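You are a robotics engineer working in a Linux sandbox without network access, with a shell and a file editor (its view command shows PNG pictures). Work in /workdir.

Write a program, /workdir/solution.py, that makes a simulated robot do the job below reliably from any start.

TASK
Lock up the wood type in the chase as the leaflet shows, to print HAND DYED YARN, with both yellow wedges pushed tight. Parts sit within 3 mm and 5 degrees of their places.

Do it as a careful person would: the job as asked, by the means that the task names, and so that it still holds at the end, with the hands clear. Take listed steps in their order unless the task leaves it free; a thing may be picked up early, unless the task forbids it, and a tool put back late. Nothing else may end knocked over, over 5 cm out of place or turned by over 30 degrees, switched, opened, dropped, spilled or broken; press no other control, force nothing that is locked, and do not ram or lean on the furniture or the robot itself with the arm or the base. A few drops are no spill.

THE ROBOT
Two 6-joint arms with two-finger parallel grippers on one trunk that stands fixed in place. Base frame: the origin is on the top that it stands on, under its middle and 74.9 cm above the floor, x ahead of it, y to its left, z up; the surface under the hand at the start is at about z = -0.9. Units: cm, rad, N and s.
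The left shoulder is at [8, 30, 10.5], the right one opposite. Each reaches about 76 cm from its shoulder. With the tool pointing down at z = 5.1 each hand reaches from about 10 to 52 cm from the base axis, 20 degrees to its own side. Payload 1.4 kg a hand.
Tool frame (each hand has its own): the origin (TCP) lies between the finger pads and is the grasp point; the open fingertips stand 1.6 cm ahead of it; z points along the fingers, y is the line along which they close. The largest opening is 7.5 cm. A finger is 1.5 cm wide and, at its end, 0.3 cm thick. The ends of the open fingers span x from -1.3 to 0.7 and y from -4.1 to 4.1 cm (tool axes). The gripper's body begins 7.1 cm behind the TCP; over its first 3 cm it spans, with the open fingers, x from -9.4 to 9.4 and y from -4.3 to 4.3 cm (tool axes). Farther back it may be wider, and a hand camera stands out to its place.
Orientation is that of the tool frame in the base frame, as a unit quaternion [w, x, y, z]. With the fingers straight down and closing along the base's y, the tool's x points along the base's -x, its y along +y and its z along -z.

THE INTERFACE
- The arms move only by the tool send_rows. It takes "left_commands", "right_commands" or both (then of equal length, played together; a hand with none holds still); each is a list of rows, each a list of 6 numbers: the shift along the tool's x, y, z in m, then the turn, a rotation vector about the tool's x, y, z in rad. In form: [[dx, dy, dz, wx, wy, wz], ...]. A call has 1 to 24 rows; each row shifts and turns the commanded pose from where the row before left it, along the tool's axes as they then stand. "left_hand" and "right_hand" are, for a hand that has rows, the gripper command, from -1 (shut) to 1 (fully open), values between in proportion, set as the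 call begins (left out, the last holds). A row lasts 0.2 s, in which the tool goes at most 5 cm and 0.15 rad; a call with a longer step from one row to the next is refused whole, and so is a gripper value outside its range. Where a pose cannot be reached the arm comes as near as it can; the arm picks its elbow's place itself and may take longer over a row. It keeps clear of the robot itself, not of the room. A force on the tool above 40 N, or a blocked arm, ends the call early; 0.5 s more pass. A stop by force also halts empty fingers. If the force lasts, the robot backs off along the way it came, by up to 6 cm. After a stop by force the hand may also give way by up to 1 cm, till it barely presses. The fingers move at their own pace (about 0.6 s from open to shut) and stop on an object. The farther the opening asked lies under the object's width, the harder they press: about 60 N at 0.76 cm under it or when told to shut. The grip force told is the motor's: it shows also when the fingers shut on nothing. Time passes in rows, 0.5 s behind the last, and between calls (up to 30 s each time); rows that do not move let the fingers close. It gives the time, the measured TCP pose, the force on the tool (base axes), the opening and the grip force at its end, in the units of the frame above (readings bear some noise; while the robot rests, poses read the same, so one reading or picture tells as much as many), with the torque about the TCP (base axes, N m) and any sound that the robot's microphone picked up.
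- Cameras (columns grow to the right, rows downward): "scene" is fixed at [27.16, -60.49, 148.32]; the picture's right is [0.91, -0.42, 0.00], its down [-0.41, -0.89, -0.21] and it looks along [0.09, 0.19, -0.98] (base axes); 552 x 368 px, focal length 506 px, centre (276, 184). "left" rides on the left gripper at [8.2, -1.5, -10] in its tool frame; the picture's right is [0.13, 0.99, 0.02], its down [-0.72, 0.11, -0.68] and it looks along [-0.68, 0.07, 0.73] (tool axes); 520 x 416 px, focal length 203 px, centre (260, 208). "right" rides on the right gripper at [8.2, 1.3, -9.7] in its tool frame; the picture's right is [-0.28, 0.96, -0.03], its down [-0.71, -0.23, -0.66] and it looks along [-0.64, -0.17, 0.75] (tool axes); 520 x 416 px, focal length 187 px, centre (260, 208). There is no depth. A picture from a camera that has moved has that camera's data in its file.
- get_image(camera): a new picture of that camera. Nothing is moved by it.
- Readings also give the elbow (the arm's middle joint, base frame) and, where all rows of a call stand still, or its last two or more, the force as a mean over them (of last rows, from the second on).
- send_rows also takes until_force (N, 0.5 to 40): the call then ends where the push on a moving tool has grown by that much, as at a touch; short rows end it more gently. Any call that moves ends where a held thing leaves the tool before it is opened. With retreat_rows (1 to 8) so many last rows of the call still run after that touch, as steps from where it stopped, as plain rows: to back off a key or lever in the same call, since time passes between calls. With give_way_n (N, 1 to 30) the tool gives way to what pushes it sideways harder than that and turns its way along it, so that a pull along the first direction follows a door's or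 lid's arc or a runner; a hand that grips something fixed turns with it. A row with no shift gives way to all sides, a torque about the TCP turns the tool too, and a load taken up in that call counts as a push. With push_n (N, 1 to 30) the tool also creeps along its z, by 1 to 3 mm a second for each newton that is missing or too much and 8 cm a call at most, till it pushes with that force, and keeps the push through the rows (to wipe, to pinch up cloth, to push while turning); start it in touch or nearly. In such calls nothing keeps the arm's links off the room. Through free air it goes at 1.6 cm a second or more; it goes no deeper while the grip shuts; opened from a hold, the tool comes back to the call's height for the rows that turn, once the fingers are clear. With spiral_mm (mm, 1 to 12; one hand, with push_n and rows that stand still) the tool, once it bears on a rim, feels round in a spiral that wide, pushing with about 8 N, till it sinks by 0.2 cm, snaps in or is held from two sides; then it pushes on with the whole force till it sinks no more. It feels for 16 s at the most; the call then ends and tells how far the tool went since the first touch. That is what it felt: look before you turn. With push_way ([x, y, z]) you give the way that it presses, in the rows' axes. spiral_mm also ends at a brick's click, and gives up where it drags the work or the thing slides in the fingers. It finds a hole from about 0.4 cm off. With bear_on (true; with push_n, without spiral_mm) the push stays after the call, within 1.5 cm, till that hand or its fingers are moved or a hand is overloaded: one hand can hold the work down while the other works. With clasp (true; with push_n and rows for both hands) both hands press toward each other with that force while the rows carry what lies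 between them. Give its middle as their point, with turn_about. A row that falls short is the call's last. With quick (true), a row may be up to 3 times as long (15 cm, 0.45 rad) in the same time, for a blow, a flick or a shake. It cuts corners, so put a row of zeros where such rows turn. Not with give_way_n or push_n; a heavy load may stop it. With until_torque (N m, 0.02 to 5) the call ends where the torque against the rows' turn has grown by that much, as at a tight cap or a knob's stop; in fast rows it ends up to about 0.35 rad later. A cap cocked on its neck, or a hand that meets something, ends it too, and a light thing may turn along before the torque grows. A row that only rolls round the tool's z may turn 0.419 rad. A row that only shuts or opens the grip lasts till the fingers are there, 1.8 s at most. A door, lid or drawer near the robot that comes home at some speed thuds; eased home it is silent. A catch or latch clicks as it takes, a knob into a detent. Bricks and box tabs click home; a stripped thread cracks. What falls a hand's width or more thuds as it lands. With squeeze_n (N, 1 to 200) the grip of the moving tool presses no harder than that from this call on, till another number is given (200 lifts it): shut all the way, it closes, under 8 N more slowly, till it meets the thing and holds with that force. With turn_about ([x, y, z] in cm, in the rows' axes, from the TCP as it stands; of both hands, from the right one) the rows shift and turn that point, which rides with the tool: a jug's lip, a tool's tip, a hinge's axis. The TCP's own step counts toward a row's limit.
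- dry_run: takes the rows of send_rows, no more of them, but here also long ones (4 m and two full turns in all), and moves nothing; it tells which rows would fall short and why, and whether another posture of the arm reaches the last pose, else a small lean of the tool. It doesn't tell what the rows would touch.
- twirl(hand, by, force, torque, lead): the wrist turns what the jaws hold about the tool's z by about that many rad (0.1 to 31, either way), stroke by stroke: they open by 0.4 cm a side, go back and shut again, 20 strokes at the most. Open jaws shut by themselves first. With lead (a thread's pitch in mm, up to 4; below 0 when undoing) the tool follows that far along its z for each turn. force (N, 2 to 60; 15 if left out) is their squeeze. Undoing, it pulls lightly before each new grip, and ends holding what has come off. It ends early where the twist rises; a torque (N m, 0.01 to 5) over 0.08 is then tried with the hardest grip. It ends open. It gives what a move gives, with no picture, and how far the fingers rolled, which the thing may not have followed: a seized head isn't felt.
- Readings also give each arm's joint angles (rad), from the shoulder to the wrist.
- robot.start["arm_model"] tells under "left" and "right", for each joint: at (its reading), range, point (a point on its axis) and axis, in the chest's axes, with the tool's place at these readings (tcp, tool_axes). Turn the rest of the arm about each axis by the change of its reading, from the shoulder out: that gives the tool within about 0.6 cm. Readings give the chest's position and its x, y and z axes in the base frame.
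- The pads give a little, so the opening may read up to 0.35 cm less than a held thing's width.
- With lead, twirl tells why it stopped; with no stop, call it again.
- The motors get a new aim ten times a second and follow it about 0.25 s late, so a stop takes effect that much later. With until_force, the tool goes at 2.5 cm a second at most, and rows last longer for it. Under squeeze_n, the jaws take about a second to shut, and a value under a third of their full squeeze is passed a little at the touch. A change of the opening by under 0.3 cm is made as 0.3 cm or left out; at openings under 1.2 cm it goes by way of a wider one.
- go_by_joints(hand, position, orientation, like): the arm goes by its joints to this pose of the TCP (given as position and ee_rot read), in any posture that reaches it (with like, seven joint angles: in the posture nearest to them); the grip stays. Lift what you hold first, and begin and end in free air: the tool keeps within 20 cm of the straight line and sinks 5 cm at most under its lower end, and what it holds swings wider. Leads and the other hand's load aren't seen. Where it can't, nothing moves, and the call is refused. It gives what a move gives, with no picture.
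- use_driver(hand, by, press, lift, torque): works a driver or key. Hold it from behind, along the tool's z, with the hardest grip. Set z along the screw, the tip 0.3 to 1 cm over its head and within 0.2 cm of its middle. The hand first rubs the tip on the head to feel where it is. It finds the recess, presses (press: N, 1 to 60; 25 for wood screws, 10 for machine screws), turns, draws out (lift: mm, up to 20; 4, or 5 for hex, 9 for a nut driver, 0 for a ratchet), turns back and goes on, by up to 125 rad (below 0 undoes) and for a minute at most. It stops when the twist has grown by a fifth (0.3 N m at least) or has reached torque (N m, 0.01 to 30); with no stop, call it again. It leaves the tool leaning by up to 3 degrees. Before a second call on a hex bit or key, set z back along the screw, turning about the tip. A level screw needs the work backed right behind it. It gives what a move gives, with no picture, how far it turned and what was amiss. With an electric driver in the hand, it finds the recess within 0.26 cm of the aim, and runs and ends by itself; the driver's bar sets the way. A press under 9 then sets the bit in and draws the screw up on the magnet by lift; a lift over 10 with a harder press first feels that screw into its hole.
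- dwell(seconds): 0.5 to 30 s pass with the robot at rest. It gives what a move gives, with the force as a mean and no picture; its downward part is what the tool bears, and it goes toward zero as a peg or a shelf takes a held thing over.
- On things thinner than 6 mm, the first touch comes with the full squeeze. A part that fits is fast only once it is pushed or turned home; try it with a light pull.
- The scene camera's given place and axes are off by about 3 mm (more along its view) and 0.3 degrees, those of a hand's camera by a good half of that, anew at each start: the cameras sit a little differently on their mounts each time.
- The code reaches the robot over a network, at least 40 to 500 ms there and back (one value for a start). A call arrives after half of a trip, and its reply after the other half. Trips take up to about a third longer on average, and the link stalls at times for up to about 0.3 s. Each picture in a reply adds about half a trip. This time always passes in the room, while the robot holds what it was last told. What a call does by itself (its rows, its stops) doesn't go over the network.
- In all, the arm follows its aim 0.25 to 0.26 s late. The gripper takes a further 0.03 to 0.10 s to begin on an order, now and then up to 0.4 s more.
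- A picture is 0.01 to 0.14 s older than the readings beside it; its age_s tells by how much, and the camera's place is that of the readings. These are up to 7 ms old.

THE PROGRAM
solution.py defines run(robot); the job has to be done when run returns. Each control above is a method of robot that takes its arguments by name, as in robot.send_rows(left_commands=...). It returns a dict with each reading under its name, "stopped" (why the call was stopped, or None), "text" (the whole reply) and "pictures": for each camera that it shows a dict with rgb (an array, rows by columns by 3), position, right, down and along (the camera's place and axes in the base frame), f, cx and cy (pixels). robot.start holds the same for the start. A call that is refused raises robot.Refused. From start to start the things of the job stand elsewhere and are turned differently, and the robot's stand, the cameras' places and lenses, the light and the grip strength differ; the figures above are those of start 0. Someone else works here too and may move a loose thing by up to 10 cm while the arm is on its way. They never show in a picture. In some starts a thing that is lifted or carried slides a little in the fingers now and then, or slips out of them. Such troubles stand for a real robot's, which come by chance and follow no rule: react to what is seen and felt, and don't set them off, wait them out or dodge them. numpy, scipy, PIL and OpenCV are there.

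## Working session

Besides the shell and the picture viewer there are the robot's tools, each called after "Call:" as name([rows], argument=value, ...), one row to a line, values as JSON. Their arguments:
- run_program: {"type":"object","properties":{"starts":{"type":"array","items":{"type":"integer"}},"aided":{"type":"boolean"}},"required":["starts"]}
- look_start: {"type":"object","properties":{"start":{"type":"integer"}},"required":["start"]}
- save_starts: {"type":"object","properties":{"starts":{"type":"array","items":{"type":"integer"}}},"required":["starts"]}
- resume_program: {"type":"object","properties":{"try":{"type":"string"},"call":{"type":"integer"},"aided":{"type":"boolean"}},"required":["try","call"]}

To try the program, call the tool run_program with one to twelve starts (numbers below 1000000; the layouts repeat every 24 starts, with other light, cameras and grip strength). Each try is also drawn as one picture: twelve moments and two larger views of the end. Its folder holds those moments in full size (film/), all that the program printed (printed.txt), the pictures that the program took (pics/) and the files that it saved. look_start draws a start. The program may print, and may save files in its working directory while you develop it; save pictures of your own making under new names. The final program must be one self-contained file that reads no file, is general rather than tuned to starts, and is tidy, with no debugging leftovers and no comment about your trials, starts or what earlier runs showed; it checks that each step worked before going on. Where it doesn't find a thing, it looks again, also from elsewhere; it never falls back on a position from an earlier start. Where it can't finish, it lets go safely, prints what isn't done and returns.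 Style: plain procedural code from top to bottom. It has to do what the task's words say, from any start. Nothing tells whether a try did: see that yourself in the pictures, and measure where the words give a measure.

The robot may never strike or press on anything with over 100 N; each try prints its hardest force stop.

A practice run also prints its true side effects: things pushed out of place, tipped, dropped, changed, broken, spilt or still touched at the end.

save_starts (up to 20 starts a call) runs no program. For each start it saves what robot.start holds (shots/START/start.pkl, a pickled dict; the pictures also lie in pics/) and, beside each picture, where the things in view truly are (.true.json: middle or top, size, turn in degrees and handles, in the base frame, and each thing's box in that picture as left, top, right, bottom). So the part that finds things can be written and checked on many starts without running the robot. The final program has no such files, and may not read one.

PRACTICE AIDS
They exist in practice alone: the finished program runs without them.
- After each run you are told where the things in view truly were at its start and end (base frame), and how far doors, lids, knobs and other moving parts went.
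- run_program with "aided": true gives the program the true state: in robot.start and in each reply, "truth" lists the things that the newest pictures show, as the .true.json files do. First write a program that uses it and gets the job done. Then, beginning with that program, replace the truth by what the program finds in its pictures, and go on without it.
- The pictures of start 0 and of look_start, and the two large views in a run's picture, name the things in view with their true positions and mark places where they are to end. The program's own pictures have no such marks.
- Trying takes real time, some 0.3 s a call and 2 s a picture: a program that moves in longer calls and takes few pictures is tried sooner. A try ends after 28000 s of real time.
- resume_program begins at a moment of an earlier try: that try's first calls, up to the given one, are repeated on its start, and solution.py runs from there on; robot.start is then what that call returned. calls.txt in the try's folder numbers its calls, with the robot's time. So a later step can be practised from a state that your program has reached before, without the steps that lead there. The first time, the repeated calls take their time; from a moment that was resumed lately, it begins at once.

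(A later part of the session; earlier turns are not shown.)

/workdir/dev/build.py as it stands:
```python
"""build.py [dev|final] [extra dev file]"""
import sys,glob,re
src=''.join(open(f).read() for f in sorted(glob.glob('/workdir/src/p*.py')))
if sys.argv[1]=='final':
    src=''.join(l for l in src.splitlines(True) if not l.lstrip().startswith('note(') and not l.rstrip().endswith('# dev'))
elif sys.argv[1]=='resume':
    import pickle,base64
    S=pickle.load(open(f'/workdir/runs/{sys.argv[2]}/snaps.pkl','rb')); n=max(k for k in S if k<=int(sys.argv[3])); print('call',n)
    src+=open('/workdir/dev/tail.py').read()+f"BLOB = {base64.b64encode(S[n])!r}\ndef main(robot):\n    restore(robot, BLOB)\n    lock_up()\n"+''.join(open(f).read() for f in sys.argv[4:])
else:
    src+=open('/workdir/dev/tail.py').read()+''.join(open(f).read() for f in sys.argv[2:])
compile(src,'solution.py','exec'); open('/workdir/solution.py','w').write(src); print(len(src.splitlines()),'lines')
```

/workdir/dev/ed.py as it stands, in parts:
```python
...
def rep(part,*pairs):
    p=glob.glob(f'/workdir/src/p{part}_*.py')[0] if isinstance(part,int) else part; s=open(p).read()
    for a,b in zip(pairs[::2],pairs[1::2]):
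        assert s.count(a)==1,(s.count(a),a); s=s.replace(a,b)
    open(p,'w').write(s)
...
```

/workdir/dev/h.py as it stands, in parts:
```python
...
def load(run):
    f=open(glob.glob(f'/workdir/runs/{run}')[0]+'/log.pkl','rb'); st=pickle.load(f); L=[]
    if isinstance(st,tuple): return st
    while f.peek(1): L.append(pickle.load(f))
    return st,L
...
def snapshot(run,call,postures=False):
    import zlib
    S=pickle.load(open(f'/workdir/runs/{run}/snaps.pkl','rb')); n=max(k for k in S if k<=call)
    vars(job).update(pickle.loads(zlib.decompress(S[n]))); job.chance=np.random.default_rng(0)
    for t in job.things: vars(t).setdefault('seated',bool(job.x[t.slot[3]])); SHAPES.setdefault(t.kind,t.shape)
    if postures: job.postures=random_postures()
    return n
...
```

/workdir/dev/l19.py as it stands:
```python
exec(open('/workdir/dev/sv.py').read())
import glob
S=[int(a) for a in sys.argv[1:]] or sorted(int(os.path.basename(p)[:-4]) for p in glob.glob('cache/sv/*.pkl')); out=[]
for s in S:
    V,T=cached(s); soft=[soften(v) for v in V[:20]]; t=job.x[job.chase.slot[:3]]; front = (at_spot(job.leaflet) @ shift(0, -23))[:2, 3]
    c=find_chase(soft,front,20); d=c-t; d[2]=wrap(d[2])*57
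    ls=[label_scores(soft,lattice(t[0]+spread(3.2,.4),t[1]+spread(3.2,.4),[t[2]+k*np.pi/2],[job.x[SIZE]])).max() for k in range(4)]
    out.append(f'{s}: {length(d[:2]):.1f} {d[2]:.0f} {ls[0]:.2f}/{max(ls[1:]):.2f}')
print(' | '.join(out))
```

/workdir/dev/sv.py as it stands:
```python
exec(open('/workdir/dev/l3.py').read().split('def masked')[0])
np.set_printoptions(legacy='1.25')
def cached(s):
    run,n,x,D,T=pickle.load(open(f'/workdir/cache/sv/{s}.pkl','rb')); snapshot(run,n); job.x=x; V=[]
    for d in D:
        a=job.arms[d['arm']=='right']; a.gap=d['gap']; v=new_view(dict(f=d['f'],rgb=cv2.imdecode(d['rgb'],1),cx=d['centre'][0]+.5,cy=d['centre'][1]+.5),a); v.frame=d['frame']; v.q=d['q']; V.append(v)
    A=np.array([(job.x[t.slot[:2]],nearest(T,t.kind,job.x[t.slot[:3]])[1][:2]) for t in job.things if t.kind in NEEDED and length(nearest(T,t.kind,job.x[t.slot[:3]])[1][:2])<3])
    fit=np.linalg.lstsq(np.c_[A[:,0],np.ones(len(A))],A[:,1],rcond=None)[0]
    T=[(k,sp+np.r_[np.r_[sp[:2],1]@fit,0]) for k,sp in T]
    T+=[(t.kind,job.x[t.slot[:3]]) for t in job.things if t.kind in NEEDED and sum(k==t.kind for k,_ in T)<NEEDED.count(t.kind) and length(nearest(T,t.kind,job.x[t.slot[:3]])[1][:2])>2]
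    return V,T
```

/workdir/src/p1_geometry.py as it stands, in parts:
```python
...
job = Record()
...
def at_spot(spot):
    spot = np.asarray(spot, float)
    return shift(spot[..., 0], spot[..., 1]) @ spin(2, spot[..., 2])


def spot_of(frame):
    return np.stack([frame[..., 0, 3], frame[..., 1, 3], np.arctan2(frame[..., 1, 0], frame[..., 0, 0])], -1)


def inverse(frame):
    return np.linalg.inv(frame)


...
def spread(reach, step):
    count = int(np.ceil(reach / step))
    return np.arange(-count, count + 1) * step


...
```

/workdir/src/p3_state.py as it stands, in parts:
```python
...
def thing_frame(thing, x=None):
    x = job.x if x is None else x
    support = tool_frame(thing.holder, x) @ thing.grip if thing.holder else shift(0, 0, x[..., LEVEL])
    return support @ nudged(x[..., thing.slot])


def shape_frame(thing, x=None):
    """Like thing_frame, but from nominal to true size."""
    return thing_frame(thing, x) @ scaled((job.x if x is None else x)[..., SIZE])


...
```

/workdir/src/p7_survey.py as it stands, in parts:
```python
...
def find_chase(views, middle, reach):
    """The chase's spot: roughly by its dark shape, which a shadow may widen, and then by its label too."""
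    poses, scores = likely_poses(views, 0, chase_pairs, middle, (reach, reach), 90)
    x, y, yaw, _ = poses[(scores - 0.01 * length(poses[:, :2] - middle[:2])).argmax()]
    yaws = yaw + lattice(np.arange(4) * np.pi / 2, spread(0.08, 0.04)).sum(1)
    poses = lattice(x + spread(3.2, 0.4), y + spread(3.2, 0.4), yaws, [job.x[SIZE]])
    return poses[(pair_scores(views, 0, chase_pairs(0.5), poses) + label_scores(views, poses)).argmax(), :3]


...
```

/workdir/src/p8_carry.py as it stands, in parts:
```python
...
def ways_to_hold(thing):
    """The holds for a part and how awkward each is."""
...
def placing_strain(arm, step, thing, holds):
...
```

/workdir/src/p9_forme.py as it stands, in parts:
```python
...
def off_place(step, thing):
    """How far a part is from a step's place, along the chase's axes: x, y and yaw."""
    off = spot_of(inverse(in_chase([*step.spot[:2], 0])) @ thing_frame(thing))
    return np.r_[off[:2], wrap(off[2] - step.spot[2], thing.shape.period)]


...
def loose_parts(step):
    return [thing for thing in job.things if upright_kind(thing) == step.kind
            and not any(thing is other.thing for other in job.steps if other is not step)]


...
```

```bash
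cd /workdir && cat src/p8_carry.py
```

```text
# ---------------------------------------------------------------- planning how to carry a part

HOVER = 4.5


def in_chase(spot):
    """The frame on the chase's floor for a spot given in the chase, at nominal size."""
    size = job.x[SIZE]
    return thing_frame(job.chase) @ shift(0, 0, FLOOR * size) @ at_spot(np.multiply(spot, [size, size, 1]))


def forme():
    """The chase and what lies in it."""
    return [job.chase] + [thing for thing in job.things if thing.seated]


def grip_widths(thing, holds):
    """How wide a part is between the fingers. A hold is the tool's frame in the part's."""
    outline = thing.shape.outline * job.x[SIZE]
    across = np.interp(holds[..., 0, 3] - 0.3, outline[:2, 0], (outline[:1:-1] - outline[:2])[:, 1])
    return np.where(abs(holds[..., 0, 1]) > 0.7, np.ptp(outline[:, 0]), across)


def ways_to_hold(thing):
    """The holds for a part and how awkward each is."""
    outline = thing.shape.outline * job.x[SIZE]
    stick = thing.kind in FAMILIES[1]
    yaw, along, tilt, lean = lattice(np.arange(0, 6, np.pi if stick else np.pi / 2),
                                     spread(4, 1) * 0.22 * outline.max() if stick else [-0.6, -0.2, 0, 0.6],
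                                     np.arange(-4, 7) * 0.12, [0, 0.1, -0.1, 0.22, -0.22, 0.36, -0.36, 0.5, -0.5]).T
    spine = (outline[:2] + outline[:1:-1]) / 2
    axis = at_spot([*spine.mean(0), np.arctan2(*(spine[1] - spine[0])[::-1])])
    holds = axis @ spin(2, yaw) @ shift(along) @ spin(0, lean) @ DOWN @ spin(1, -tilt) @ shift(0, 0, -0.9)
    tips = 0.85 if thing.kind == "wedge" else 0.9 * job.x[SIZE] if "taper" in thing.kind else 0.6
    holds[:, 2, 3] += (tips + 0.65 * np.cos(tilt) * np.cos(lean) + 0.45 * abs(np.sin(tilt))
                       + abs(np.sin(lean)) * (grip_widths(thing, holds) / 2 + 0.4))
    costs = 3 * tilt ** 2 + 8 * abs(lean) + (0.06 if stick else 0.8) * along ** 2
    deep = (holds[:, 2, 3] + 1.5 * holds[:, 2, 2] + abs(np.sin(lean)) * grip_widths(thing, holds) / 2
            < thing.shape.top * job.x[SIZE] - 0.2)
    return holds[deep], costs[deep]


def strain(arm, thing, tools, gaps):
    """How awkward it is to bring the open fingers down round a part to each tool frame; infinite if impossible."""
    q = joints_for(arm, tools)
    costs = np.full(len(q), np.inf)
    gaps = np.round(np.broadcast_to(gaps, len(q)) * 5) / 5
    for gap in np.unique(gaps[slack(q) > 0.03]):
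        chosen = (slack(q) > 0.03) & (gaps == gap)
        above = reachable(arm, shift(0, 0, HOVER) @ tools[chosen])
        room = np.minimum(clearance(arm, q[chosen], gap, [thing]), clearance(arm, np.nan_to_num(above), gap, [thing]))
        costs[chosen] = np.interp(np.where(slack(above) > 0, room, -1),
                                  [-0.05, 0.1, 0.3, 0.55], [12, 6, 1.5, 0], np.inf)
    return costs + np.interp(slack(q), [0.03, 0.1, 0.25], [2, 0.5, 0])


def tried_before(tools):
    """An extra cost for tool frames like those at which something has gone wrong."""
    return sum(2 * np.exp(-abs((tools - failed) * [1, 1, 1, 0.3]).sum((1, 2)) / 2) for failed in job.failed)


def landing(step, thing, holds):
    """For each hold, the frames by which the part goes down near its place, with room for the fingers."""
    none = np.zeros(len(holds))
    if thing.kind == "wedge":
        wall = np.sign(wrap(step.spot[2], np.pi / 2))
        back = spin(2, none - wall * HALF_TAPER) @ shift(-6.2, -0.5 * wall) @ spin(2, wall * HALF_TAPER)
        moves = [shift(0, 0, 0.4) @ back, shift(0, 0, -0.15) @ back]
    elif "taper" in thing.kind:
        away = 1 if thing.kind == "dark taper" else -1
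        corner = shift(*thing.shape.outline[0 if away > 0 else 3] * job.x[SIZE])
        swung = corner @ spin(2, away * 1.05 / (holds[:, 0, 3] - corner[0, 3])) @ inverse(corner)
        moves = [shift(x, away * y, z) @ swung for x, y, z in
                 ((1.6, 0.6, 1.65), (1.6, -0.1, 1.65), (1.6, 0.05, 0.25), (-0.1, 0.1, 0.15), (0, 0.1, -0.15))]
    else:
        crosswise = abs(holds[:, 0, 1]) > 0.7
        moves = [shift(np.where(crosswise, 1.3, free), -np.where(crosswise, free, 1.3), z)
                 for free, z in ((1.4 if step.kind == "strip" else 0.55, 0.4), (-0.25, 0.15), (-0.15, -0.15))]
    return in_chase(step.spot) @ np.stack(moves, 1)


def ways_round(thing, holds):
    """The holds, and for a part that is the same both ways round, those with the part turned."""
    return spin(2, np.arange(0, 6, thing.shape.period))[:, None] @ holds


def placing_strain(arm, step, thing, holds):
    frames = landing(step, thing, holds)
    rest = frames[:, 2 if "taper" in thing.kind else 0]
    rest[:, 2, 3] = in_chase(step.spot)[2, 3]
    costs = strain(arm, thing, rest @ holds, grip_widths(thing, holds) + release_room(thing))
    suited = abs(holds[:, 2, 1]) < 0.17
    if thing.kind == "wedge":
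        suited &= abs(holds[:, 0, 1]) > 0.7
    if thing.kind in FAMILIES[1]:
        suited &= abs(holds[:, 0, 3] - 0.8 * ("taper" in thing.kind)) < (2.6 if "taper" in thing.kind else 3.6)
    return np.where(suited, costs, np.inf)


def release_room(thing):
    return 0.5 if "taper" in thing.kind else 0.8


def free_frames(thing):
    """Frames on the bare table, among the other things, at which a part can be put down, and their costs."""
    size = job.x[SIZE]
    corners = cv2.convexHull(np.float32(job.ground))
    spots = job.chance.uniform([*np.min(job.ground, 0), -np.pi], [*np.max(job.ground, 0), np.pi], (5000, 3))
    spots = spots[[cv2.pointPolygonTest(corners, spot[:2], True) > length(thing.shape.outline).max() - 2
                   for spot in spots]]
    frames = shift(0, 0, job.x[LEVEL]) @ at_spot(spots)
    rim = np.c_[thing.shape.edges[::3, :2] * size, np.full(len(thing.shape.edges[::3]), 1.6)]
    frames = frames[room_around(apply(frames, rim), 0, [thing]).min(1) > 1.55]
    aside = abs(spot_of(inverse(shape_frame(job.chase)) @ frames)[:, :2]) - OUTSIDE / 2
    frames = frames[aside.max(1) > 0][:350]
    detour = cdist(frames[:, :2, 3], [thing_frame(thing)[:2, 3], thing_frame(job.chase)[:2, 3]]).sum(1)
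    return frames, 0.03 * detour + 3 * sum(length(frames[:, :2, 3] - failed[:2, 3]) < 6 for failed in job.failed)


def best_of_each_way(holds, costs):
    """The cheapest hold for each way that the hand can face."""
    facing = np.round(np.arctan2(holds[:, 1, 1], holds[:, 0, 1]) / (np.pi / 2)) % 4
    best = [np.where(facing == way, costs, np.inf).argmin() for way in np.unique(facing[np.isfinite(costs)])]
    return [(holds[i], costs[i]) for i in best]


def onward_costs(step, thing, frames):
    """What it would cost to get a part into its place from each of the frames."""
    holds, awkward = ways_to_hold(thing)
    holds, awkward = holds[awkward < 1.2], awkward[awkward < 1.2]
    onward = 12 + 0.3 * length(frames[:, :2, 3] - job.x[job.chase.slot[:2]])
    for arm in job.arms:
        for hold, cost in best_of_each_way(holds, awkward + placing_strain(arm, step, thing, holds)):
            for turned in ways_round(thing, hold)[:, 0]:
                onward = np.minimum(onward, cost + strain(arm, thing, frames @ turned, grip_widths(thing, hold) + 1.5))
    return onward


def plan_pick(step, thing):
    """The cost, arm and hold for taking a part to its place, or first to where it is easier to take, and how
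    awkward its easiest grip is."""
    holds, awkward = ways_to_hold(thing)
    picks, plans = [], []
    for arm in job.arms:
        costs = awkward + strain(arm, thing, thing_frame(thing) @ holds, grip_widths(thing, holds) + 1.5)
        costs += 2 * tried_before(thing_frame(thing) @ holds)
        picks += [(arm, hold, cost) for hold, cost in best_of_each_way(holds, costs) if cost < 9]
        fair = np.flatnonzero(costs < 9)
        for turned in ways_round(thing, holds[fair]) if len(fair) else []:
            total = (costs[fair] + 0.7 * awkward[fair] + placing_strain(arm, step, thing, turned)
                     + 0.3 * (not arm.at_work))
            plans.append((total.min(), arm, holds[fair[total.argmin()]]))
    if all(cost > 4.5 for cost, _, _ in plans):
        frames, costs = free_frames(thing)
        costs = costs + onward_costs(step, thing, frames)
        for arm, hold, cost in picks:
            total = cost + 2 + costs + strain(arm, thing, frames @ hold, grip_widths(thing, hold) + 1.5)
            plans.append((total.min(initial=np.inf), arm, hold))
    easiest = min((cost for _, _, cost in picks), default=np.inf)
    return *min(plans, key=lambda plan: plan[0], default=(np.inf, None, None)), easiest


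# ---------------------------------------------------------------- taking up and setting down

def hold_of(thing):
    return inverse(thing_frame(thing)) @ tool_frame(thing.holder)


def rise(arm, height):
    glide(arm, shift(0, 0, height) @ tool_frame(arm), 1.0, within=np.inf)


def descend(arm, tool, within=None, short=0.45):
    """Goes down to a tool frame; something is amiss if the tool stops more than short above it."""
    left = glide(arm, tool, 0.7 if within else 0.4, within)
    note("descend", left)
    if left[2] < -short:
        job.failed.append(tool)
        raise Trouble("something is in the way down")


def take_up(arm, thing, hold):
    width, planned = grip_widths(thing, hold), thing_frame(thing) @ hold
    gaps = np.minimum(width + np.array([3, 2.2, 1.5]), 7.4)
    costs = strain(arm, thing, np.array([planned] * 3), gaps + [0.8, 0.6, 0]) + [0, 0.2, 0.6]
    travel(arm, reachable(arm, shift(0, 0, HOVER) @ planned), gaps[costs.argmin()])
    for height in (2.2, 0):
        view = look(arm)
        if height and thing.seen < job.looks - 1:
            job.failed.append(planned)
            thing.misses = 9
            raise Trouble(f"the {thing.kind} is not where it was")
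        if height and thing.kind in LETTERS and not thing.certain and contradicts(read_letter(thing, [view]), thing):
            read_again(thing)
            raise Trouble(f"the {thing.kind} looks like another letter")
        tool = thing_frame(thing) @ hold
        if length((tool - planned)[:3, 3]) > 1.2 or length((tool - planned)[:3, 1]) > 0.2:
            raise Trouble(f"the {thing.kind} has moved")
        descend(arm, shift(0, 0, height) @ tool, 0.2)
    send(arm, [arm.aim] * 5, 0, squeeze_n=35)
    note("grip", thing.kind, float(width), arm.gap)
    lean, height = abs(hold[2, 1]), thing.shape.top * job.x[SIZE]
    on_other_face = upright_kind(thing) == "strip" and lean < 0.25 and -0.26 < arm.gap - height < 0.1 + lean
    if not (on_other_face or -0.55 < arm.gap - width < 0.35 + 2 * lean):
        job.failed.append(planned)
        thing.empty_grips += arm.gap < 0.4
        set_gap(arm, max(arm.gap, width) + 1)
        loosen(thing, 0.7, 0.2)
        raise Trouble(f"the fingers have missed the {thing.kind}")
    reached = inverse(thing_frame(thing)) @ tool_frame(arm)
    closing = unit(hold[:3, 1] * [1, 1, 0])
    settled = hold @ spin(1, np.arcsin(hold[:3, 0] @ reached[:3, 2]))
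    settled[:3, 3] = reached[:3, 3] - closing * (closing @ (reached - hold)[:3, 3])
    arm.held, thing.holder, thing.grip = thing, arm, inverse(settled)
    if on_other_face:
        thing.kind, thing.grip = STRIP_ON_SIDE if thing.kind == "strip" else "strip", thing.grip @ spin(2, np.pi / 2)
        thing.shape = SHAPES[thing.kind]
    job.x[thing.slot] = 0
    reset_doubt(thing, np.zeros(6))
    rise(arm, HOVER)


def lay(thing, spot):
    """Counts a part as lying at a spot, on the table or seated on the chase's floor."""
    thing.seated = (abs(spot_of(inverse(shape_frame(job.chase)) @ at_spot(spot))[:2]) < INSIDE / 2).all()
    job.x[thing.slot] = [*spot, FLOOR * job.x[SIZE] * thing.seated, 0, 0]
    thing.shape = DARK_IN_CHASE if thing.seated and thing.kind == "dark taper" else SHAPES[thing.kind]


def let_go(thing):
    lay(thing, spot_of(thing_frame(thing)))
    reset_doubt(thing, [0.3, 0.3, 0.3 / length(thing.shape.outline).max(), 0, 0, 0])
    thing.holder.held = thing.holder = None


def set_down(thing, way_down, in_place):
    """Sets a held part down, by its place or on the table. way_down gives the part's frames for a hold."""
    arm = thing.holder

    def tools(height=None):
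        frames = way_down(hold_of(thing))
        if height is not None:
            frames[:, 2, 3] = frames[-1, 2, 3] + height
        return frames @ hold_of(thing)

    travel(arm, reachable(arm, tools(HOVER)[0]))
    clarity = 0
    for _ in range(2):
        clarity = max(clarity, check_hold(look(arm), thing))
        descend(arm, tools(2.9)[0], 0.15)
    if in_place and clarity < 0.29 and thing.poor_holds < 2:
        thing.poor_holds += 1
        raise Trouble(f"the {thing.kind} sits badly in the fingers")
    if in_place and max(other.seen for other in forme()) < job.looks - 2:
        job.chase.misses = 9
        raise Trouble("the chase does not show")
    first, *rest = tools()
    descend(arm, first, 0.2 if in_place else None, 0.45 if in_place else 1.6)
    for tool in rest:
        descend(arm, tool, None, 0.75 if in_place else 2.2)
    send(arm, [arm.q] * 2)
    turned = thing_frame(thing)[2, 2] < 0.8
    set_gap(arm, max(arm.gap, grip_widths(thing, hold_of(thing)))
            + (release_room(thing) if in_place else 0.6 if turned else 1.5))
    let_go(thing)
    if turned:
        glide(arm, shift(*(-2.5 * tool_frame(arm)[:2, 2]), 0.4) @ tool_frame(arm), 0.5)
    rise(arm, HOVER)


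def deliver(step, thing):
    """Sets a held part down by its place if this hold allows it, or else where a better hold can be had."""
    arm = thing.holder
    holds = ways_round(thing, hold_of(thing))[:, 0]
    direct = placing_strain(arm, step, thing, holds) + (np.inf if step.landings > 1 else 0)
    note("deliver", direct)
    if direct.min() > 4:
        frames, costs = free_frames(thing)
        costs = costs + onward_costs(step, thing, frames) + strain(arm, thing, frames @ holds[0], arm.gap + 1.5)
        if costs.min(initial=np.inf) + 2 * step.fetches - 2 < direct.min():
            note("relay", spot_of(frames[costs.argmin()]), costs.min())
            set_down(thing, lambda _: shift(0, 0, [0.5, -0.15]) @ frames[costs.argmin()], False)
            return
    if np.isinf(direct.min()):
        raise Trouble(f"there is nowhere to put the {thing.kind} down")
    step.landings += 1
    turn = spin(2, np.pi * direct.argmin())
    set_down(thing, lambda hold: landing(step, thing, turn @ hold[None])[0] @ turn, True)


SHUT_CORNERS = np.vstack([lattice([-0.45, 0.7], [-0.28, 0.28], [1.55]), lattice([-3.1, 0.7], [-0.9, 0.9], [-1.7])])


def easy_ground():
    """The points on the table at which an arm can work at ease."""
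    reach, bearing = lattice(np.arange(23, 60, 1.5), spread(2.3, 0.035)).T
    points = []
    for arm in job.arms:
        tools = (shift(*arm.base[:2, 3], job.x[LEVEL] + 3) @ spin(2, bearing) @ shift(reach)
                 @ spin(1, np.interp(reach, [42, 60], [0, -0.7])) @ DOWN)
        q = np.nan_to_num(joints_for(arm, tools))
        room = np.min([distance_to(planes, tools[:, :3, 3]) for planes in job.fixtures], 0)
        points.append(tools[(room > 8) & (slack(q) > 0) & (clearance(arm, q, 5, job.things) > 0.6), :2, 3])
    return KDTree(np.vstack(points))


def remoteness(points):
    """How far points on the table are from the easy ground."""
    return np.maximum(job.easy.query(points[:, :2])[0] - 1, 0)


def hook_costs(arm, thing, choices):
    """For each choice of how to hook the shut fingers over a part's top edge: the cost, tool frame and move."""
    around, beyond, slant, far, yaw, lean, roll = choices.T
    frame, top, rows = thing_frame(thing), thing.shape.top * job.x[SIZE], np.arange(len(choices))
    outline, side, share = footprint(thing.kind, spot_of(frame)), around.astype(int), around % 1
    edges, inward = (np.roll(outline, -1, 0) - outline)[side], np.arctan2(*-outward(outline)[side].T[::-1])
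    hooks = shift(*(outline[side] + edges * share[:, None]).T, frame[2, 3] + top) @ spin(2, inward)
    out, ways, walls = (frame - arm.base)[:2, 3], spin(2, inward + slant)[:, :3, 0], prism(outline, 0, 1)[:4]
    tools = spin(2, np.arctan2(out[1], out[0]) + yaw - inward) @ spin(1, -lean) @ spin(2, roll) @ DOWN
    corners = apply(tools, SHUT_CORNERS)
    inside = corners[..., :1] - corners[rows, corners[..., 2].argmin(1), None, :1] - beyond[:, None, None]
    tip, other = lattice(range(4), range(8)).astype(int).T
    rises = (corners[:, other] - corners[:, tip]) / np.maximum(inside[:, other] - inside[:, tip], 1e-3)
    crossings = corners[:, tip] - rises * inside[:, tip]
    lowest = rows, np.where((inside[:, tip] < 0) & (inside[:, other] > 0), crossings, 99)[..., 2].argmin(1)
    tools, slope, moves = hooks @ shift(*-crossings[lowest].T) @ tools, rises[lowest][:, 2], ways * far[:, None]
    stance = (-(hooks[:, :, 3] @ walls.T - 0.01) / np.maximum(ways @ walls[:, :3].T, 1e-6)).min(1) / top
    # If the fingers slide along the edge, the part goes nearly square to it.
    slides = spin(2, inward + np.clip(slant, -0.15, 0.15))[:, :3, 0] * (far * np.cos(slant))[:, None]
    gain = remoteness(frame[None, :3, 3]) - np.maximum(*(remoteness(frame[:3, 3] + gone) for gone in (moves, slides)))
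    costs = (np.interp(stance, [0.6, 1, 1.3], [6, 1, 0], np.inf) + np.interp(beyond, [0.3, 0.9], [2, 0])
             + np.interp(length(edges) * (0.5 - abs(share - 0.5)), [0.3, 0.6, 1.2], [4, 1, 0], np.inf)
             + np.interp(slope * np.cos(slant), [0.1, 0.25, 0.4], [5, 1, 0], np.inf) + tried_before(tools)
             + np.interp(slope, [0.55, 1], [0, 4], None, np.inf) + np.interp(gain, [-6, 0, 2, 6], [20, 6, 2.5, 0]))
    q = joints_for(arm, tools)
    upper_arm = apply(links(arm, np.nan_to_num(q))[0], LINK_BALLS[0][:, :3])
    costs += 10 * np.maximum(LINK_BALLS[0][:, 3] - distance_to(job.fixtures[0], upper_arm), 0).max(1)
    return np.where(slack(q) > 0.03, costs, np.inf), tools, moves


def plan_drag(thing):
    """For a part that is hard to grip where it lies: the cost, the arm, the frame of its fingers hooked over
    the part, and the move that makes the part easier to take."""
    low, high = np.array([[0, 0.3, -1.1, 2, -1.1, 0, -2.4], [3.999, 1.2, 1.1, 6, 1.1, 1.3, 2.4]])
    rim = apply(thing_frame(thing), load_balls(thing)[:, :3]) + [0, 0, 0.8]
    plans = []
    for arm in job.arms:
        choices = job.chance.uniform(low, high, (30000, 7))
        for stray in (0.12, 0.06, 0.03, 0):
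            costs, tools, moves = hook_costs(arm, thing, choices)
            fair = np.argsort(costs)[:1500]
            costs, tools, moves = costs[fair], tools[fair], moves[fair]
            room = room_around(rim + np.linspace(moves / 4, moves, 4)[:, :, None], 0.4, [thing]).min(2)
            costs += (np.interp(room.min(0), [-1, 0, 0.8], [12, 1.5, 0]) + np.interp(room[-1], [0, 2], [1.5, 0])
                      + strain(arm, thing, tools, 0) + strain(arm, thing, shift(*moves.T) @ tools, 0))
            plans.append((costs.min(), arm, tools[costs.argmin()], moves[costs.argmin()]))
            best = choices[fair[np.argsort(costs)[:40]]]
            choices = np.clip(job.chance.normal(np.tile(best, (100, 1)), stray * (high - low)), low, high)
        note("drag plan", arm.name, costs.min(), best[0]) if np.isfinite(costs.min()) else 0
    return min(plans, key=lambda plan: plan[0])


def drag(arm, tool, move, thing):
    """Draws a part over the table by its top edge."""
    hooked = inverse(thing_frame(thing)) @ tool
    job.failed.append(tool)
    travel(arm, reachable(arm, shift(0, 0, 3) @ tool), 0)
    for height in (1.5, 0.5):
        look(arm)
        tool = thing_frame(thing) @ hooked
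        descend(arm, shift(0, 0, height) @ tool, 0.2, np.inf)
    glide(arm, tool, 0.3, force=(0, 0, -1.5))
    lever = complex(*(apply(tool, TIP)[0, :2] - job.x[thing.slot[:2]]))
    loosen(thing, 1.5, 0.3)
    glide(arm, shift(*move) @ tool, 0.5, force=(0, 0, -1.5))
    note("dragged")
    pull = 0.85 * complex(*move[:2])
    turn = (lever.conjugate() * pull).imag / (abs(lever) ** 2 + 20)
    pull += lever * (1 - np.exp(1j * turn))
    job.x[thing.slot[:3]] += pull.real, pull.imag, turn
    rise(arm, HOVER)
    check_on(arm, thing)
```

```bash
cd /workdir && python - <<'E'
exec(open('dev/ed.py').read())
rep('src/p7_survey.py','spread(0.08, 0.04)).sum(1)','spread(0.28, 0.04)).sum(1)')
E
python dev/build.py dev; /usr/bin/time -f "%es %MkB" python dev/l19.py 53 22 84 56 79; sed -n 436,474p runs/050_start86/notes.txt | cut -c1-200; grep -n "def snapshot" -A12 dev/h.py; grep -n "def true_things" -A22 dev/h.py
```

```text
2745 lines
835 dragged
837 off red taper loose
837 fetch red taper [65.42  3.16  2.25] left 12.66 at [4.86 1.12 2.6 ] z [-0.55 -0.23 -0.81] y [ 0.08 -0.97  0.22]
844 descend [-0.01  0.05  0.08]
846 descend [-0.03 -0.1   0.06]
847 grip red taper 1.07 1.13
848 deliver [inf]
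848 relay [44.55 -9.19  0.89] 6.34
850 slid -0.01 0.18 0.18
852 descend [0.03 0.   0.01]
853 slid -0.01 0.11 0.11
855 descend [0.07 0.12 0.09]
856 descend [ 0.16 -0.01  0.17]
857 descend [-0.09 -0.05 -0.17]
861 off red taper loose
861 fetch red taper [44.71 -9.21  0.89] right 5.73 at [1.15 0.57 2.62] z [ 0.34  0.12 -0.93] y [-0.08  0.99  0.1 ]
866 descend [0.08 0.06 0.17]
868 descend [-0.12  0.05 -0.09]
869 grip red taper 1.69 1.55
870 deliver [2.73]
872 slid -0.15 0.51 0.51
876 descend [ 0.08  0.02 -0.11]
877 slid -0.01 0.50 0.50
878 descend [ 0.09 -0.    0.18]
879 descend [0.01 0.07 0.03]
880 descend [-0.04  0.07 -0.21]
881 descend [ 0.09  0.01 -0.23]
882 descend [-0.49 -0.15  0.1 ]
883 descend [-0.39 -0.1  -0.23]
887 off red taper [ 0.34 -0.86 -6.74] 
887 push plan right 6.72 0.86
893 descend [ 0.06 -0.   -0.16]
895 pushed 1 0.86
899 off red taper [ 0.25 -0.11 -0.3 ] 
899 push plan right 3.42 0.25
902 descend [ 0.07 -0.09  0.01]
904 pushed 0 0.25
906 off red taper [ 0.09 -0.09 -0.13] 
906 off wedge loose
93:def snapshot(run,call,postures=False):
94-    import zlib
95-    S=pickle.load(open(f'/workdir/runs/{run}/snaps.pkl','rb')); n=max(k for k in S if k<=call)
96-    vars(job).update(pickle.loads(zlib.decompress(S[n]))); job.chance=np.random.default_rng(0)
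97-    for t in job.things: vars(t).setdefault('seated',bool(job.x[t.slot[3]])); SHAPES.setdefault(t.kind,t.shape)
98-    if postures: job.postures=random_postures()
99-    return n
100-def cases(run):
101-    f=open(f'/workdir/runs/{run}/cases.pkl','rb')
102-    while f.peek(1): yield Record(run=run,**pickle.load(f))
103-def case_truth(c):
104-    T=[t for l in c.truth for t in l if kind_of(t)==c.kind]
105-    t=min(T,key=lambda t:length(np.array(t['centre'][:2])-c.middle),default=None)
9:def true_things(layout,L=()):
10-    T={}
11-    for t in [t for l in L for t in l['r'].get('truth',[])]+[t for s in range(layout%24,60,24) for c in('scene','left','right') for t in json.load(open(f'/workdir/shots/{s}/pics/000_{c}.true.json'))['things']]:
12-        if not any(k[0]==t['name'] and np.hypot(k[1]-t['centre'][0],k[2]-t['centre'][1])<.5 for k in T): T[(t['name'],*t['centre'][:2])]=t
13-    T=[t for t in T.values() if 'leaflet' not in t['name']]; c=[t for t in T if 'chase' in t['name']][0]; s=sum(c['size'][:2])/42.38
14-    z=np.mean([[t['foot_top_z'][0],t['foot_top_z'][1]-SHAPES[kind_of(t)].top*s,t['centre'][2]-SHAPES[kind_of(t)].top*s/2] for t in T])
15-    return [(kind_of(t),np.r_[t['centre'][:2],np.radians(t['yaw']+YAW0.get(kind_of(t),0))]) for t in T],s,z
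16-def fake(start):
17-    job.x=np.zeros(0); job.cov=np.zeros((0,0)); job.things=[]; new_states([-.4,1],[.6,.05])
18-    job.arms=[new_arm('left',1,start),new_arm('right',-1,start)]; job.scene_bracket=new_errors([.3,.3,.005,.5,.005,.005]); job.fixtures=np.zeros((0,6,4)); job.looks=0
19-RUNS=[('008_start24',24),('008_start5',5),('008_start17',17),('005_start13',13),('004_start3',3)]
20-def rgbof(flat): return np.clip((np.exp(flat.image[...,:3])-.12)*255*flat.image[...,3:],0,255).astype(np.uint8)
21-def overlay(view,k=1.5,rot=True):
22-    im=cv2.resize(view.rgb,None,fx=k,fy=k,interpolation=cv2.INTER_CUBIC)
23-    im[cv2.resize(cv2.morphologyEx(view.image[...,3],cv2.MORPH_GRADIENT,np.ones((2,2))),im.shape[1::-1])>.4]=(0,0,255)
24-    for t in job.things:
25-        fr=shape_frame(t); p,sh=edges_in_view(view,t.shape,fr,t)
26-        for u in pixels(view,inverse(camera_frame(view))@fr,p[sh]):
27-            if abs(u).max()<3000: cv2.circle(im,tuple(np.round(((u+.5)*k-.5)*16).astype(int)),10,(0,255,0) if t.seen==job.looks else (0,200,255),-1,cv2.LINE_AA,4)
28-    return np.ascontiguousarray(im[::-1,::-1]) if rot else im
29-def note(*a): print(*[f"{v:.2f}" if isinstance(v, float) else v for v in a])
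30-def load(run):
31-    f=open(glob.glob(f'/workdir/runs/{run}')[0]+'/log.pkl','rb'); st=pickle.load(f); L=[]bash: /usr/bin/time: No such file or directory
```

```bash
cd /workdir && echo "import resource; print(time.process_time(), resource.getrusage(0).ru_maxrss//1000,'MB')" >> dev/l19.py && python dev/l19.py 53 22 84 56 79; cat > /tmp/w.py <<'E'
exec(open('/workdir/dev/h.py').read())
np.set_printoptions(legacy='1.25')
print(snapshot('050_start86',907))
for t in job.things:
    print(t.kind,t.seated,spot_of(inverse(shape_frame(job.chase))@thing_frame(t)),job.x[t.slot[3:]],round(t.score,2),t.seen,job.looks)
step=job.steps[16]; thing=loose_parts(step)[0]; holds,awk=ways_to_hold(thing)
print(job.leaflet, job.x[:2], job.x[job.chase.slot], spot_of(inverse(shape_frame(job.chase))@at_spot(job.leaflet)))
for arm in job.arms:
    c=placing_strain(arm,step,thing,holds)+awk; print(arm.name,np.sort(c)[:5])
    F=job.fixtures; job.fixtures=F[1:]; c=placing_strain(arm,step,thing,holds)+awk; print(' no leaflet',np.sort(c)[:5]); job.fixtures=F
E
python /tmp/w.py
```

```text
53: 0.2 1 0.77/0.18 | 22: 0.1 0 0.76/0.03 | 84: 1.0 -4 0.64/0.10 | 56: 0.2 -3 0.77/0.06 | 79: 0.5 1 0.79/0.14
37.51467771 913 MB
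906
chase False [0. 0. 0.] [0. 0. 0.] 0.67 288 288
D True [3.27 1.8  0.  ] [0.52 0.   0.  ] 0.76 288 288
D True [-6.88  1.82  0.01] [0.52 0.   0.  ] 0.56 270 288
D True [-6.88  7.29  0.01] [0.52 0.   0.  ] 0.65 267 288
O False [-29.71   6.5    0.07] [0. 0. 0.] 0.66 203 288
E True [-3.67  1.83  0.  ] [0.52 0.   0.  ] 0.66 283 288
R True [-3.84 -3.7  -0.  ] [0.52 0.   0.  ] 0.67 288 288
Y True [-0.31  1.79  0.  ] [0.52 0.   0.  ] 0.72 283 288
N True [-6.9  -3.65 -0.  ] [0.52 0.   0.  ] 0.63 286 288
Y True [ 3.09 -3.77  0.  ] [0.52 0.   0.  ] 0.75 288 288
A True [-0.57 -3.64  0.  ] [0.52 0.   0.  ] 0.64 288 288
A True [-0.15  7.37 -0.  ] [0.52 0.   0.  ] 0.6 283 288
N True [-3.57  7.3   3.14] [0.52 0.   0.  ] 0.51 268 288
dark taper True [ 7.91  1.82 -1.42] [0.52 0.   0.  ] 0.57 288 288
red taper True [-1.76 -7.33 -0.  ] [0.52 0.   0.  ] 0.73 288 288
strip True [-1.93  4.53  3.14] [0.52 0.   0.  ] 0.49 264 288
strip True [-1.82 -0.98  3.14] [0.52 0.   0.  ] 0.43 262 288
wedge False [ 16.32 -17.53  -0.04] [0. 0. 0.] 0.69 286 288
wedge False [-13.12  16.81  -2.94] [0. 0. 0.] 0.53 270 288
block on its end False [-22.96  -0.16   2.36] [0. 0. 0.] 0.48 198 288
H True [3.3  7.27 3.14] [0.52 0.   0.  ] 0.63 283 288
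[40.45 29.8   0.23  1.14] [-0.1  1. ] [44.68  9.76  0.23  0.    0.    0.  ] [ 0.38 20.58  0.  ]
left [inf inf inf inf inf]
 no leaflet [inf inf inf inf inf]
right [inf inf inf inf inf]
 no leaflet [inf inf inf inf inf]
```

```bash
cd /workdir && cat src/p5_track.py; grep -n "dark taper" runs/050_start86/notes.txt | cut -c1-160 | tail -12
```

```text
# ---------------------------------------------------------------- following known things

def sharpness(view, frame):
    """Pixels per cm on a level face at the frame's origin, in the direction in which they are fewest."""
    eye = (inverse(frame) @ camera_frame(view))[:3, 3] - [0, 0, 2]
    return view.f * eye[2] / (eye @ eye)


def edges_in_view(view, shape, frame, thing=None):
    """A shape's edge points in its own frame, and which of them exist and are not hidden by other things."""
    edges, eye = shape.edges, (inverse(frame) @ camera_frame(view))[:2, 3]
    heights = np.where(((eye - edges[:, :2]) * edges[:, 2:4]).sum(1) > 0, edges[:, 4], edges[:, 5])
    points = np.c_[edges[:, :2], np.nan_to_num(heights)]
    free = first_hits(all_solids(thing), apply(frame, points), camera_frame(view)[:3, 3]) == 1
    return points, ~np.isnan(heights) & free


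def measure_edges(view, thing, frame, reach):
    """Seeks each edge of a thing across its direction: the points, where they show, the normals and the weights."""
    points, shown = edges_in_view(view, thing.shape, frame, thing)
    points, edges = points[shown], thing.shape.edges[shown]
    if len(points) < 5:
        return None
    to_camera, normals = inverse(camera_frame(view)) @ frame, np.c_[edges[:, 2:4], np.zeros(len(edges))]
    uv = pixels(view, to_camera, points)
    along = pixels(view, to_camera, points + np.cross([0, 0, 1], normals) * (0.25 - 0.17 * abs(edges[:, 6:7]))) - uv
    across = unit(along)[:, ::-1] * [1, -1]
    grain = ((pixels(view, to_camera, points + 0.01 * normals) - uv) * across).sum(1) * 100
    across, grain = across * np.sign(grain)[:, None], abs(grain)
    steps = spread(13, 0.5)
    cuts = np.mean([sample(view.image, (uv + k * along)[:, None] + across[:, None] * steps[:, None])
                    for k in (-1, -0.5, 0, 0.5, 1)], 0)
    change = np.gradient(np.exp(0.5 * cuts[..., :3]), axis=1)
    slope = np.where(edges[:, 6:7] > 0, change @ BRIGHTNESS, np.sqrt(abs((change @ CONTRAST * change).sum(-1))))
    near = steps / np.clip(reach * grain, 1.5, 12)[:, None]
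    peak = (slope >= np.roll(slope, 1, 1)) & (slope > np.roll(slope, -1, 1)) & (abs(near) <= 1) & (slope > 0.003)
    rows, best = np.arange(len(uv)), (peak * slope * np.exp(-near ** 2)).argmax(1)
    before, at, after = (slope[rows, (best + k) % len(steps)] for k in (-1, 0, 1))
    offset = steps[best] + 0.25 * (before - after) / np.minimum(before - 2 * at + after, -1e-9)
    good = peak[rows, best] & (grain > 2) & ((cuts[..., 3] > 0.99) | (abs(near) > 1.3)).all(1)
    if good.sum() < 8:
        return None
    weights = min(1, (12 if thing.kind == "chase" else 7) / good.sum()) / (0.3 + (grain * edges[:, 7]) ** 2)
    return points[good], (uv + across * offset[:, None])[good], across[good], weights[good]


def trial_states():
    """The states that are in doubt, and the estimate followed by a small change of each of them."""
    open_ = np.flatnonzero(np.diag(job.cov) > 0)
    return open_, np.vstack([job.x, job.x + 1e-5 * np.eye(len(job.x))[open_]])


def least_score(thing):
    if thing.kind in LETTERS:
        return np.clip(0.75 * thing.trust, 0.33, 0.4)
    return 0.4 if thing.kind == "chase" else 0.33


def follow(view, thing, open_, trials):
    """The frame in which a known thing shows in a view, or None."""
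    frame = shape_frame(thing)
    grain = sharpness(view, frame)
    if grain < (2.5 if thing.kind == "chase" else 3.2):
        return None
    points, shown = edges_in_view(view, thing.shape, frame, thing)
    to_camera = inverse(camera_frame(view, trials)) @ shape_frame(thing, trials)
    if (shown * sample(view.image, pixels(view, to_camera[0], points))[:, 3]).mean() < 0.1:
        return None
    eye = inverse(to_camera[0])[:3, 3]
    rays = apply(inverse(to_camera[0]), to_camera[:, :3, 3]) - eye
    drift = (eye - rays * eye[2] / rays[:, 2:])[1:, :2] / 1e-5
    doubt = np.sqrt(np.trace(drift.T @ job.cov[np.ix_(open_, open_)] @ drift))
    turn_doubt = np.sqrt(job.cov[thing.slot[2], thing.slot[2]]) + 0.015 * doubt
    distance, angle = min(0.3 + 2 * doubt, 4), min(0.03 + 2 * turn_doubt, 0.6)
    flat = flatten(view, frame, thing.shape.top, abs(thing.shape.outline).max(0) + distance + 5)
    for extra in (0, 1):
        spot, score, share = best_match(flat, thing.shape,
                                        spots_around(thing.shape, 0, distance + extra, angle + 0.2 * extra), shown)
        if score > least_score(thing) + 0.1 * extra or share < 0.6:
            break
    else:
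        thing.misses += grain > 5 and share > 0.75
        return None
    if (score < least_score(thing) + 0.2 * extra * (share < 0.6)
            or share < min(0.6, (0.15 if thing.kind == "chase" else 0.35) + 0.4 * doubt)):
        return None
    if (thing.seated and thing.kind in GLOW
            and mean_colour(view, to_camera[0] @ at_spot(spot), thing.shape.face) @ GLOW[thing.kind] < -0.15):
        return None
    if length(spot[:2]) > 1 and any(other.kind == thing.kind and other is not thing and not other.holder and
                                    length((thing_frame(other)
                                            - frame @ at_spot(spot))[:2, 3]) < 1.2 for other in job.things):
        return None
    if length(spot[:2]) > 0.3 + 3 * doubt or abs(spot[2]) > 0.07 + 3 * turn_doubt:
        if share < 0.7 or grain < 5 or score < 0.55:
            thing.misses += grain > 5 and share > 0.75
            return None
        loosen(thing, length(spot[:2]), abs(spot[2]))
    thing.score, thing.misses, thing.seen = score, 0, job.looks
    return frame @ at_spot(spot)


def correct(view, matches):
    """The filter's update from things with the frames in which they show."""
    open_, trials = trial_states()
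    prior, cov = job.x[open_], job.cov[np.ix_(open_, open_)]
    from_room = inverse(camera_frame(view, trials))
    varied = [from_room @ shape_frame(thing, trials) for thing, _ in matches]
    gain = cov
    for round_, reach in enumerate((0.3, 0.25, 0.2)):
        sets, slopes = [], []
        for (thing, frame), to_camera in zip(matches, varied):
            wide = 1 + (thing.kind == "chase") * (2 - round_) * 25 * np.sqrt(cov[SIZE, SIZE])
            found = measure_edges(view, thing, shape_frame(thing) if round_ else frame, reach * wide)
            if found:
                across = (pixels(view, to_camera, found[0]) * found[2]).sum(-1)
                slopes.append((across[1:] - across[0]).T / 1e-5)
                sets.append((thing, *found))
        if not sets:
            break
        slopes, weights = np.vstack(slopes), np.concatenate([found[4] for found in sets])
        for step in range(4):
            from_room = inverse(camera_frame(view))
            misfit = np.concatenate([((pixels(view, from_room @ shape_frame(thing), points) - uv) * across).sum(1)
                                     for thing, points, uv, across, _ in sets])
            usual = 1e3 if round_ == step == 0 else max(1, 2 * np.median(abs(misfit)))
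            weighed = slopes.T * weights / (1 + (misfit / usual) ** 2)
            gain = np.linalg.solve(np.eye(len(cov)) + cov @ (weighed @ slopes), cov)
            job.x[open_] = prior + gain @ (weighed @ (slopes @ (job.x[open_] - prior) - misfit))
        view.misfit = np.median(abs(misfit))  # dev
    job.cov[np.ix_(open_, open_)] = (gain + gain.T) / 2


def take_in(view):
    """Finds the known things in a view and learns from them."""
    job.looks += 1
    for thing in job.things:
        loosen(thing, 0.012, 0.012 / length(thing.shape.outline).max())
    for letters in (True, False):
        open_, trials = trial_states()
        matches = [(thing, follow(view, thing, open_, trials)) for thing in job.things
                   if (thing.kind in LETTERS) == letters and not thing.holder]
        correct(view, [(thing, frame) for thing, frame in matches if frame is not None])
    view.frame = camera_frame(view)


def look(arm):
    view = new_view(job.robot.get_image(camera=arm.name)["pictures"][arm.name], arm)
    take_in(view)
    return view


def check_hold(view, thing):
    """Sees whether a held part has slid down in the fingers. Returns how clearly it shows there."""
    tool, frame = tool_frame(thing.holder), thing_frame(thing)
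    drop, along, swing = lattice(np.arange(-0.5, 1.8, 0.07), spread(0.3, 0.1), spread(0.24, 0.03)).T
    pivot = tool @ shift(*TIP[0])
    frames = pivot @ spin(1, swing) @ inverse(pivot) @ shift(*np.outer(tool[:2, 0], along), -drop) @ frame
    agree, count = wire_scores(view, wire_field(view, 0.8), thing.shape.wires, frames @ scaled(job.x[SIZE]))
    scores = agree / (count + 2) - 0.08 * np.tanh(abs(drop) / 0.3) - 0.3 * abs(along) - 0.4 * abs(swing)
    held = apply(inverse(frames) @ tool, TIP)[:, 0, 2] < thing.shape.top * job.x[SIZE] + 0.4
    slid = drop[np.where(held, scores, -9).argmax()]
    note("slid", slid, scores.max(), scores[abs(drop) < 0.15].max())
    if abs(slid) > 0.35:
        thing.grip = inverse(tool) @ shift(0, 0, -slid) @ frame
    return scores.max()


def note_joints(arm, q):
    """Takes new joint readings; the errors that belong to one posture fade with the way gone."""
    keep = np.exp(-(length(q - arm.q) / 0.8) ** 0.7)
    job.x[arm.wobble] *= keep
    job.cov[arm.wobble] *= keep
    job.cov[:, arm.wobble] *= keep
    job.cov[arm.wobble, arm.wobble] += (1 - keep ** 2) * WOBBLE ** 2
    arm.q = q


FINGER_LINES = np.array([[[0.62, 0.24, 1.46], [0.6, 0.68, -0.9]], [[0.62, 0, 1.46], [0.6, 0, -0.9]],
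                         [[-0.55, 0, 1.49], [-2.5, 0, -1]], [[0.62, 0, 1.46], [-0.55, 0, 1.49]],
                         [[0.62, 0, 1.46], [0.62, 0.24, 1.46]]])


def sight_fingers(arm, views):
    """Learns how a hand's camera sits on its bracket from where the fingertips show."""
    offsets = lattice(*[spread(0.5, 0.06)] * 3)
    scores = -0.25 * length(offsets) ** 2
    for view in views:
        lines = np.vstack([(FINGER_LINES + [0, view.gap / 2, 0]) * [1, side, 1] for side in (1, -1)])
        points = lines[:, :1] + (lines[:, 1:] - lines[:, :1]) * np.linspace(0.15, 0.85, 6)[:, None]
        uv = pixels(view, inverse(arm.mount), (points + offsets[:, None, None]).reshape(-1, 3)).reshape(-1, 10, 6, 2)
        doubled = -(unit(uv[0, :, -1] - uv[0, :, 0]) @ [1, 1j]) ** 2
        field = sample(edge_field(view.image), uv).mean(2)
        agree = field[..., 2] * doubled.real + field[..., 3] * doubled.imag
        scores += agree @ np.tile([1, 0.3, 1, 0.6, 0.6], 2) / 7 / len(views)
    open_, trials = trial_states()
    tip = np.array([[0, 0, 1.0]])
    shows = (apply(arm.mount @ inverse(arm.mount @ nudged(trials[:, arm.bracket])), tip) - tip)[:, 0]
    slopes, cov = (shows[1:] - shows[0]).T / 1e-5, job.cov[np.ix_(open_, open_)]
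    gain = cov @ slopes.T @ np.linalg.inv(slopes @ cov @ slopes.T + np.diag([0.06, 0.04, 0.08]) ** 2)
    job.x[open_] += gain @ (offsets[scores.argmax()] - shows[0])
    job.cov[np.ix_(open_, open_)] -= gain @ slopes @ cov
376:709 fetch dark taper [61.58 25.09  0.9 ] left 9.63 at [-3.68 -0.31  2.48] z [ 0.46 -0.04 -0.89] y [-0.08 -1.    0.  ]
380:716 grip dark taper 2.51 2.58
389:729 off dark taper loose
390:729 fetch dark taper [37.59 -5.86  0.49] left 3.69 at [ 1.42 -0.74  2.51] z [ 0.24 -0.02 -0.97] y [0.08 1.   0.  ]
393:739 grip dark taper 1.66 1.57
404:759 off dark taper [ 1.12 -0.37  7.43] 
409:769 off dark taper [ 0.3  -0.47  1.78] 
413:776 off dark taper [ 0.26 -0.13  0.48] 
419:791 off dark taper [ 0.46 -0.26 -0.03] 
424:805 off dark taper [-0.01 -0.54 -0.24] 
428:817 off dark taper [ 0.22  0.16 -0.16] 
429:824 perch dark taper [0.5  0.37]
```

```bash
cd /workdir && cat > /tmp/w.py <<'E'
exec(open('/workdir/dev/h.py').read())
import zlib
np.set_printoptions(legacy='1.25')
S=pickle.load(open('/workdir/runs/050_start86/snaps.pkl','rb'))
for n in sorted(S):
    if n<730 or n>1100: continue
    vars(job).update(pickle.loads(zlib.decompress(S[n]))); t=[t for t in job.things if t.kind=='dark taper'][0]
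    print(n,t.seated,off_place(job.steps[14],t),np.sqrt(np.diag(job.cov)[t.slot[:3]]),round(t.score,2),t.seen,job.looks,t.misses)
E
python /tmp/w.py
```

```text
740 False [-16.8  -15.39   1.84] [0. 0. 0.] 0.68 250 250 0
759 True [ 1.12 -0.37  0.13] [0.09 0.19 0.01] 0.65 253 253 0
769 True [ 0.3  -0.47  0.03] [0.08 0.17 0.01] 0.65 255 255 0
776 True [ 0.26 -0.13  0.01] [0.08 0.2  0.01] 0.56 257 257 0
791 True [ 0.46 -0.26 -0.  ] [0.07 0.18 0.01] 0.65 261 261 0
805 True [-0.01 -0.54 -0.  ] [0.08 0.14 0.02] 0.61 265 265 0
817 True [ 0.22  0.16 -0.  ] [0.08 0.2  0.01] 0.66 267 267 0
824 True [ 1.42 -0.01  0.14] [0.08 0.13 0.01] 0.56 270 270 0
837 True [ 1.42 -0.01  0.14] [0.09 0.13 0.01] 0.56 270 273 0
848 True [ 1.42 -0.01  0.14] [0.09 0.13 0.01] 0.56 270 275 0
861 True [ 1.42 -0.01  0.14] [0.09 0.14 0.01] 0.56 270 278 0
870 True [ 1.42 -0.01  0.14] [0.09 0.14 0.01] 0.56 270 280 0
887 True [ 1.41 -0.02  0.14] [0.09 0.14 0.01] 0.56 270 283 0
899 True [ 1.43 -0.03  0.15] [0.07 0.1  0.01] 0.41 286 286 0
906 True [ 1.42 -0.02  0.15] [0.06 0.1  0.01] 0.57 288 288 0
915 True [ 1.42 -0.03  0.15] [0.06 0.1  0.01] 0.57 288 290 0
927 True [ 1.41 -0.01  0.15] [0.06 0.09 0.01] 0.5 293 293 0
935 True [1.38 0.01 0.15] [0.06 0.08 0.01] 0.55 295 295 0
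946 True [1.36 0.01 0.15] [0.06 0.07 0.01] 0.64 298 298 0
953 True [1.35 0.01 0.16] [0.06 0.07 0.01] 0.64 300 300 0
964 True [1.35 0.01 0.16] [0.06 0.07 0.01] 0.64 300 303 0
971 True [1.31 0.03 0.16] [0.06 0.07 0.01] 0.53 305 305 0
983 True [1.29 0.02 0.16] [0.06 0.07 0.01] 0.6 308 308 0
990 True [1.29 0.02 0.16] [0.06 0.07 0.01] 0.6 308 310 0
1001 True [1.28 0.01 0.16] [0.06 0.07 0.01] 0.6 308 313 0
1009 True [1.27 0.04 0.16] [0.06 0.07 0.01] 0.6 308 315 0
1023 True [1.26 0.02 0.16] [0.07 0.08 0.01] 0.6 308 318 0
1033 True [1.27 0.03 0.16] [0.06 0.07 0.01] 0.52 319 320 0
1045 True [1.28 0.03 0.16] [0.07 0.08 0.01] 0.52 319 323 0
1052 True [1.29 0.03 0.16] [0.06 0.08 0.01] 0.52 325 325 0
1063 True [1.3  0.02 0.17] [0.06 0.08 0.01] 0.52 325 328 0
1072 True [1.31 0.02 0.17] [0.07 0.08 0.01] 0.52 325 330 0
1086 True [1.31 0.02 0.16] [0.07 0.08 0.01] 0.52 325 333 0
1093 True [1.31 0.01 0.16] [0.07 0.08 0.01] 0.52 325 335 0
```

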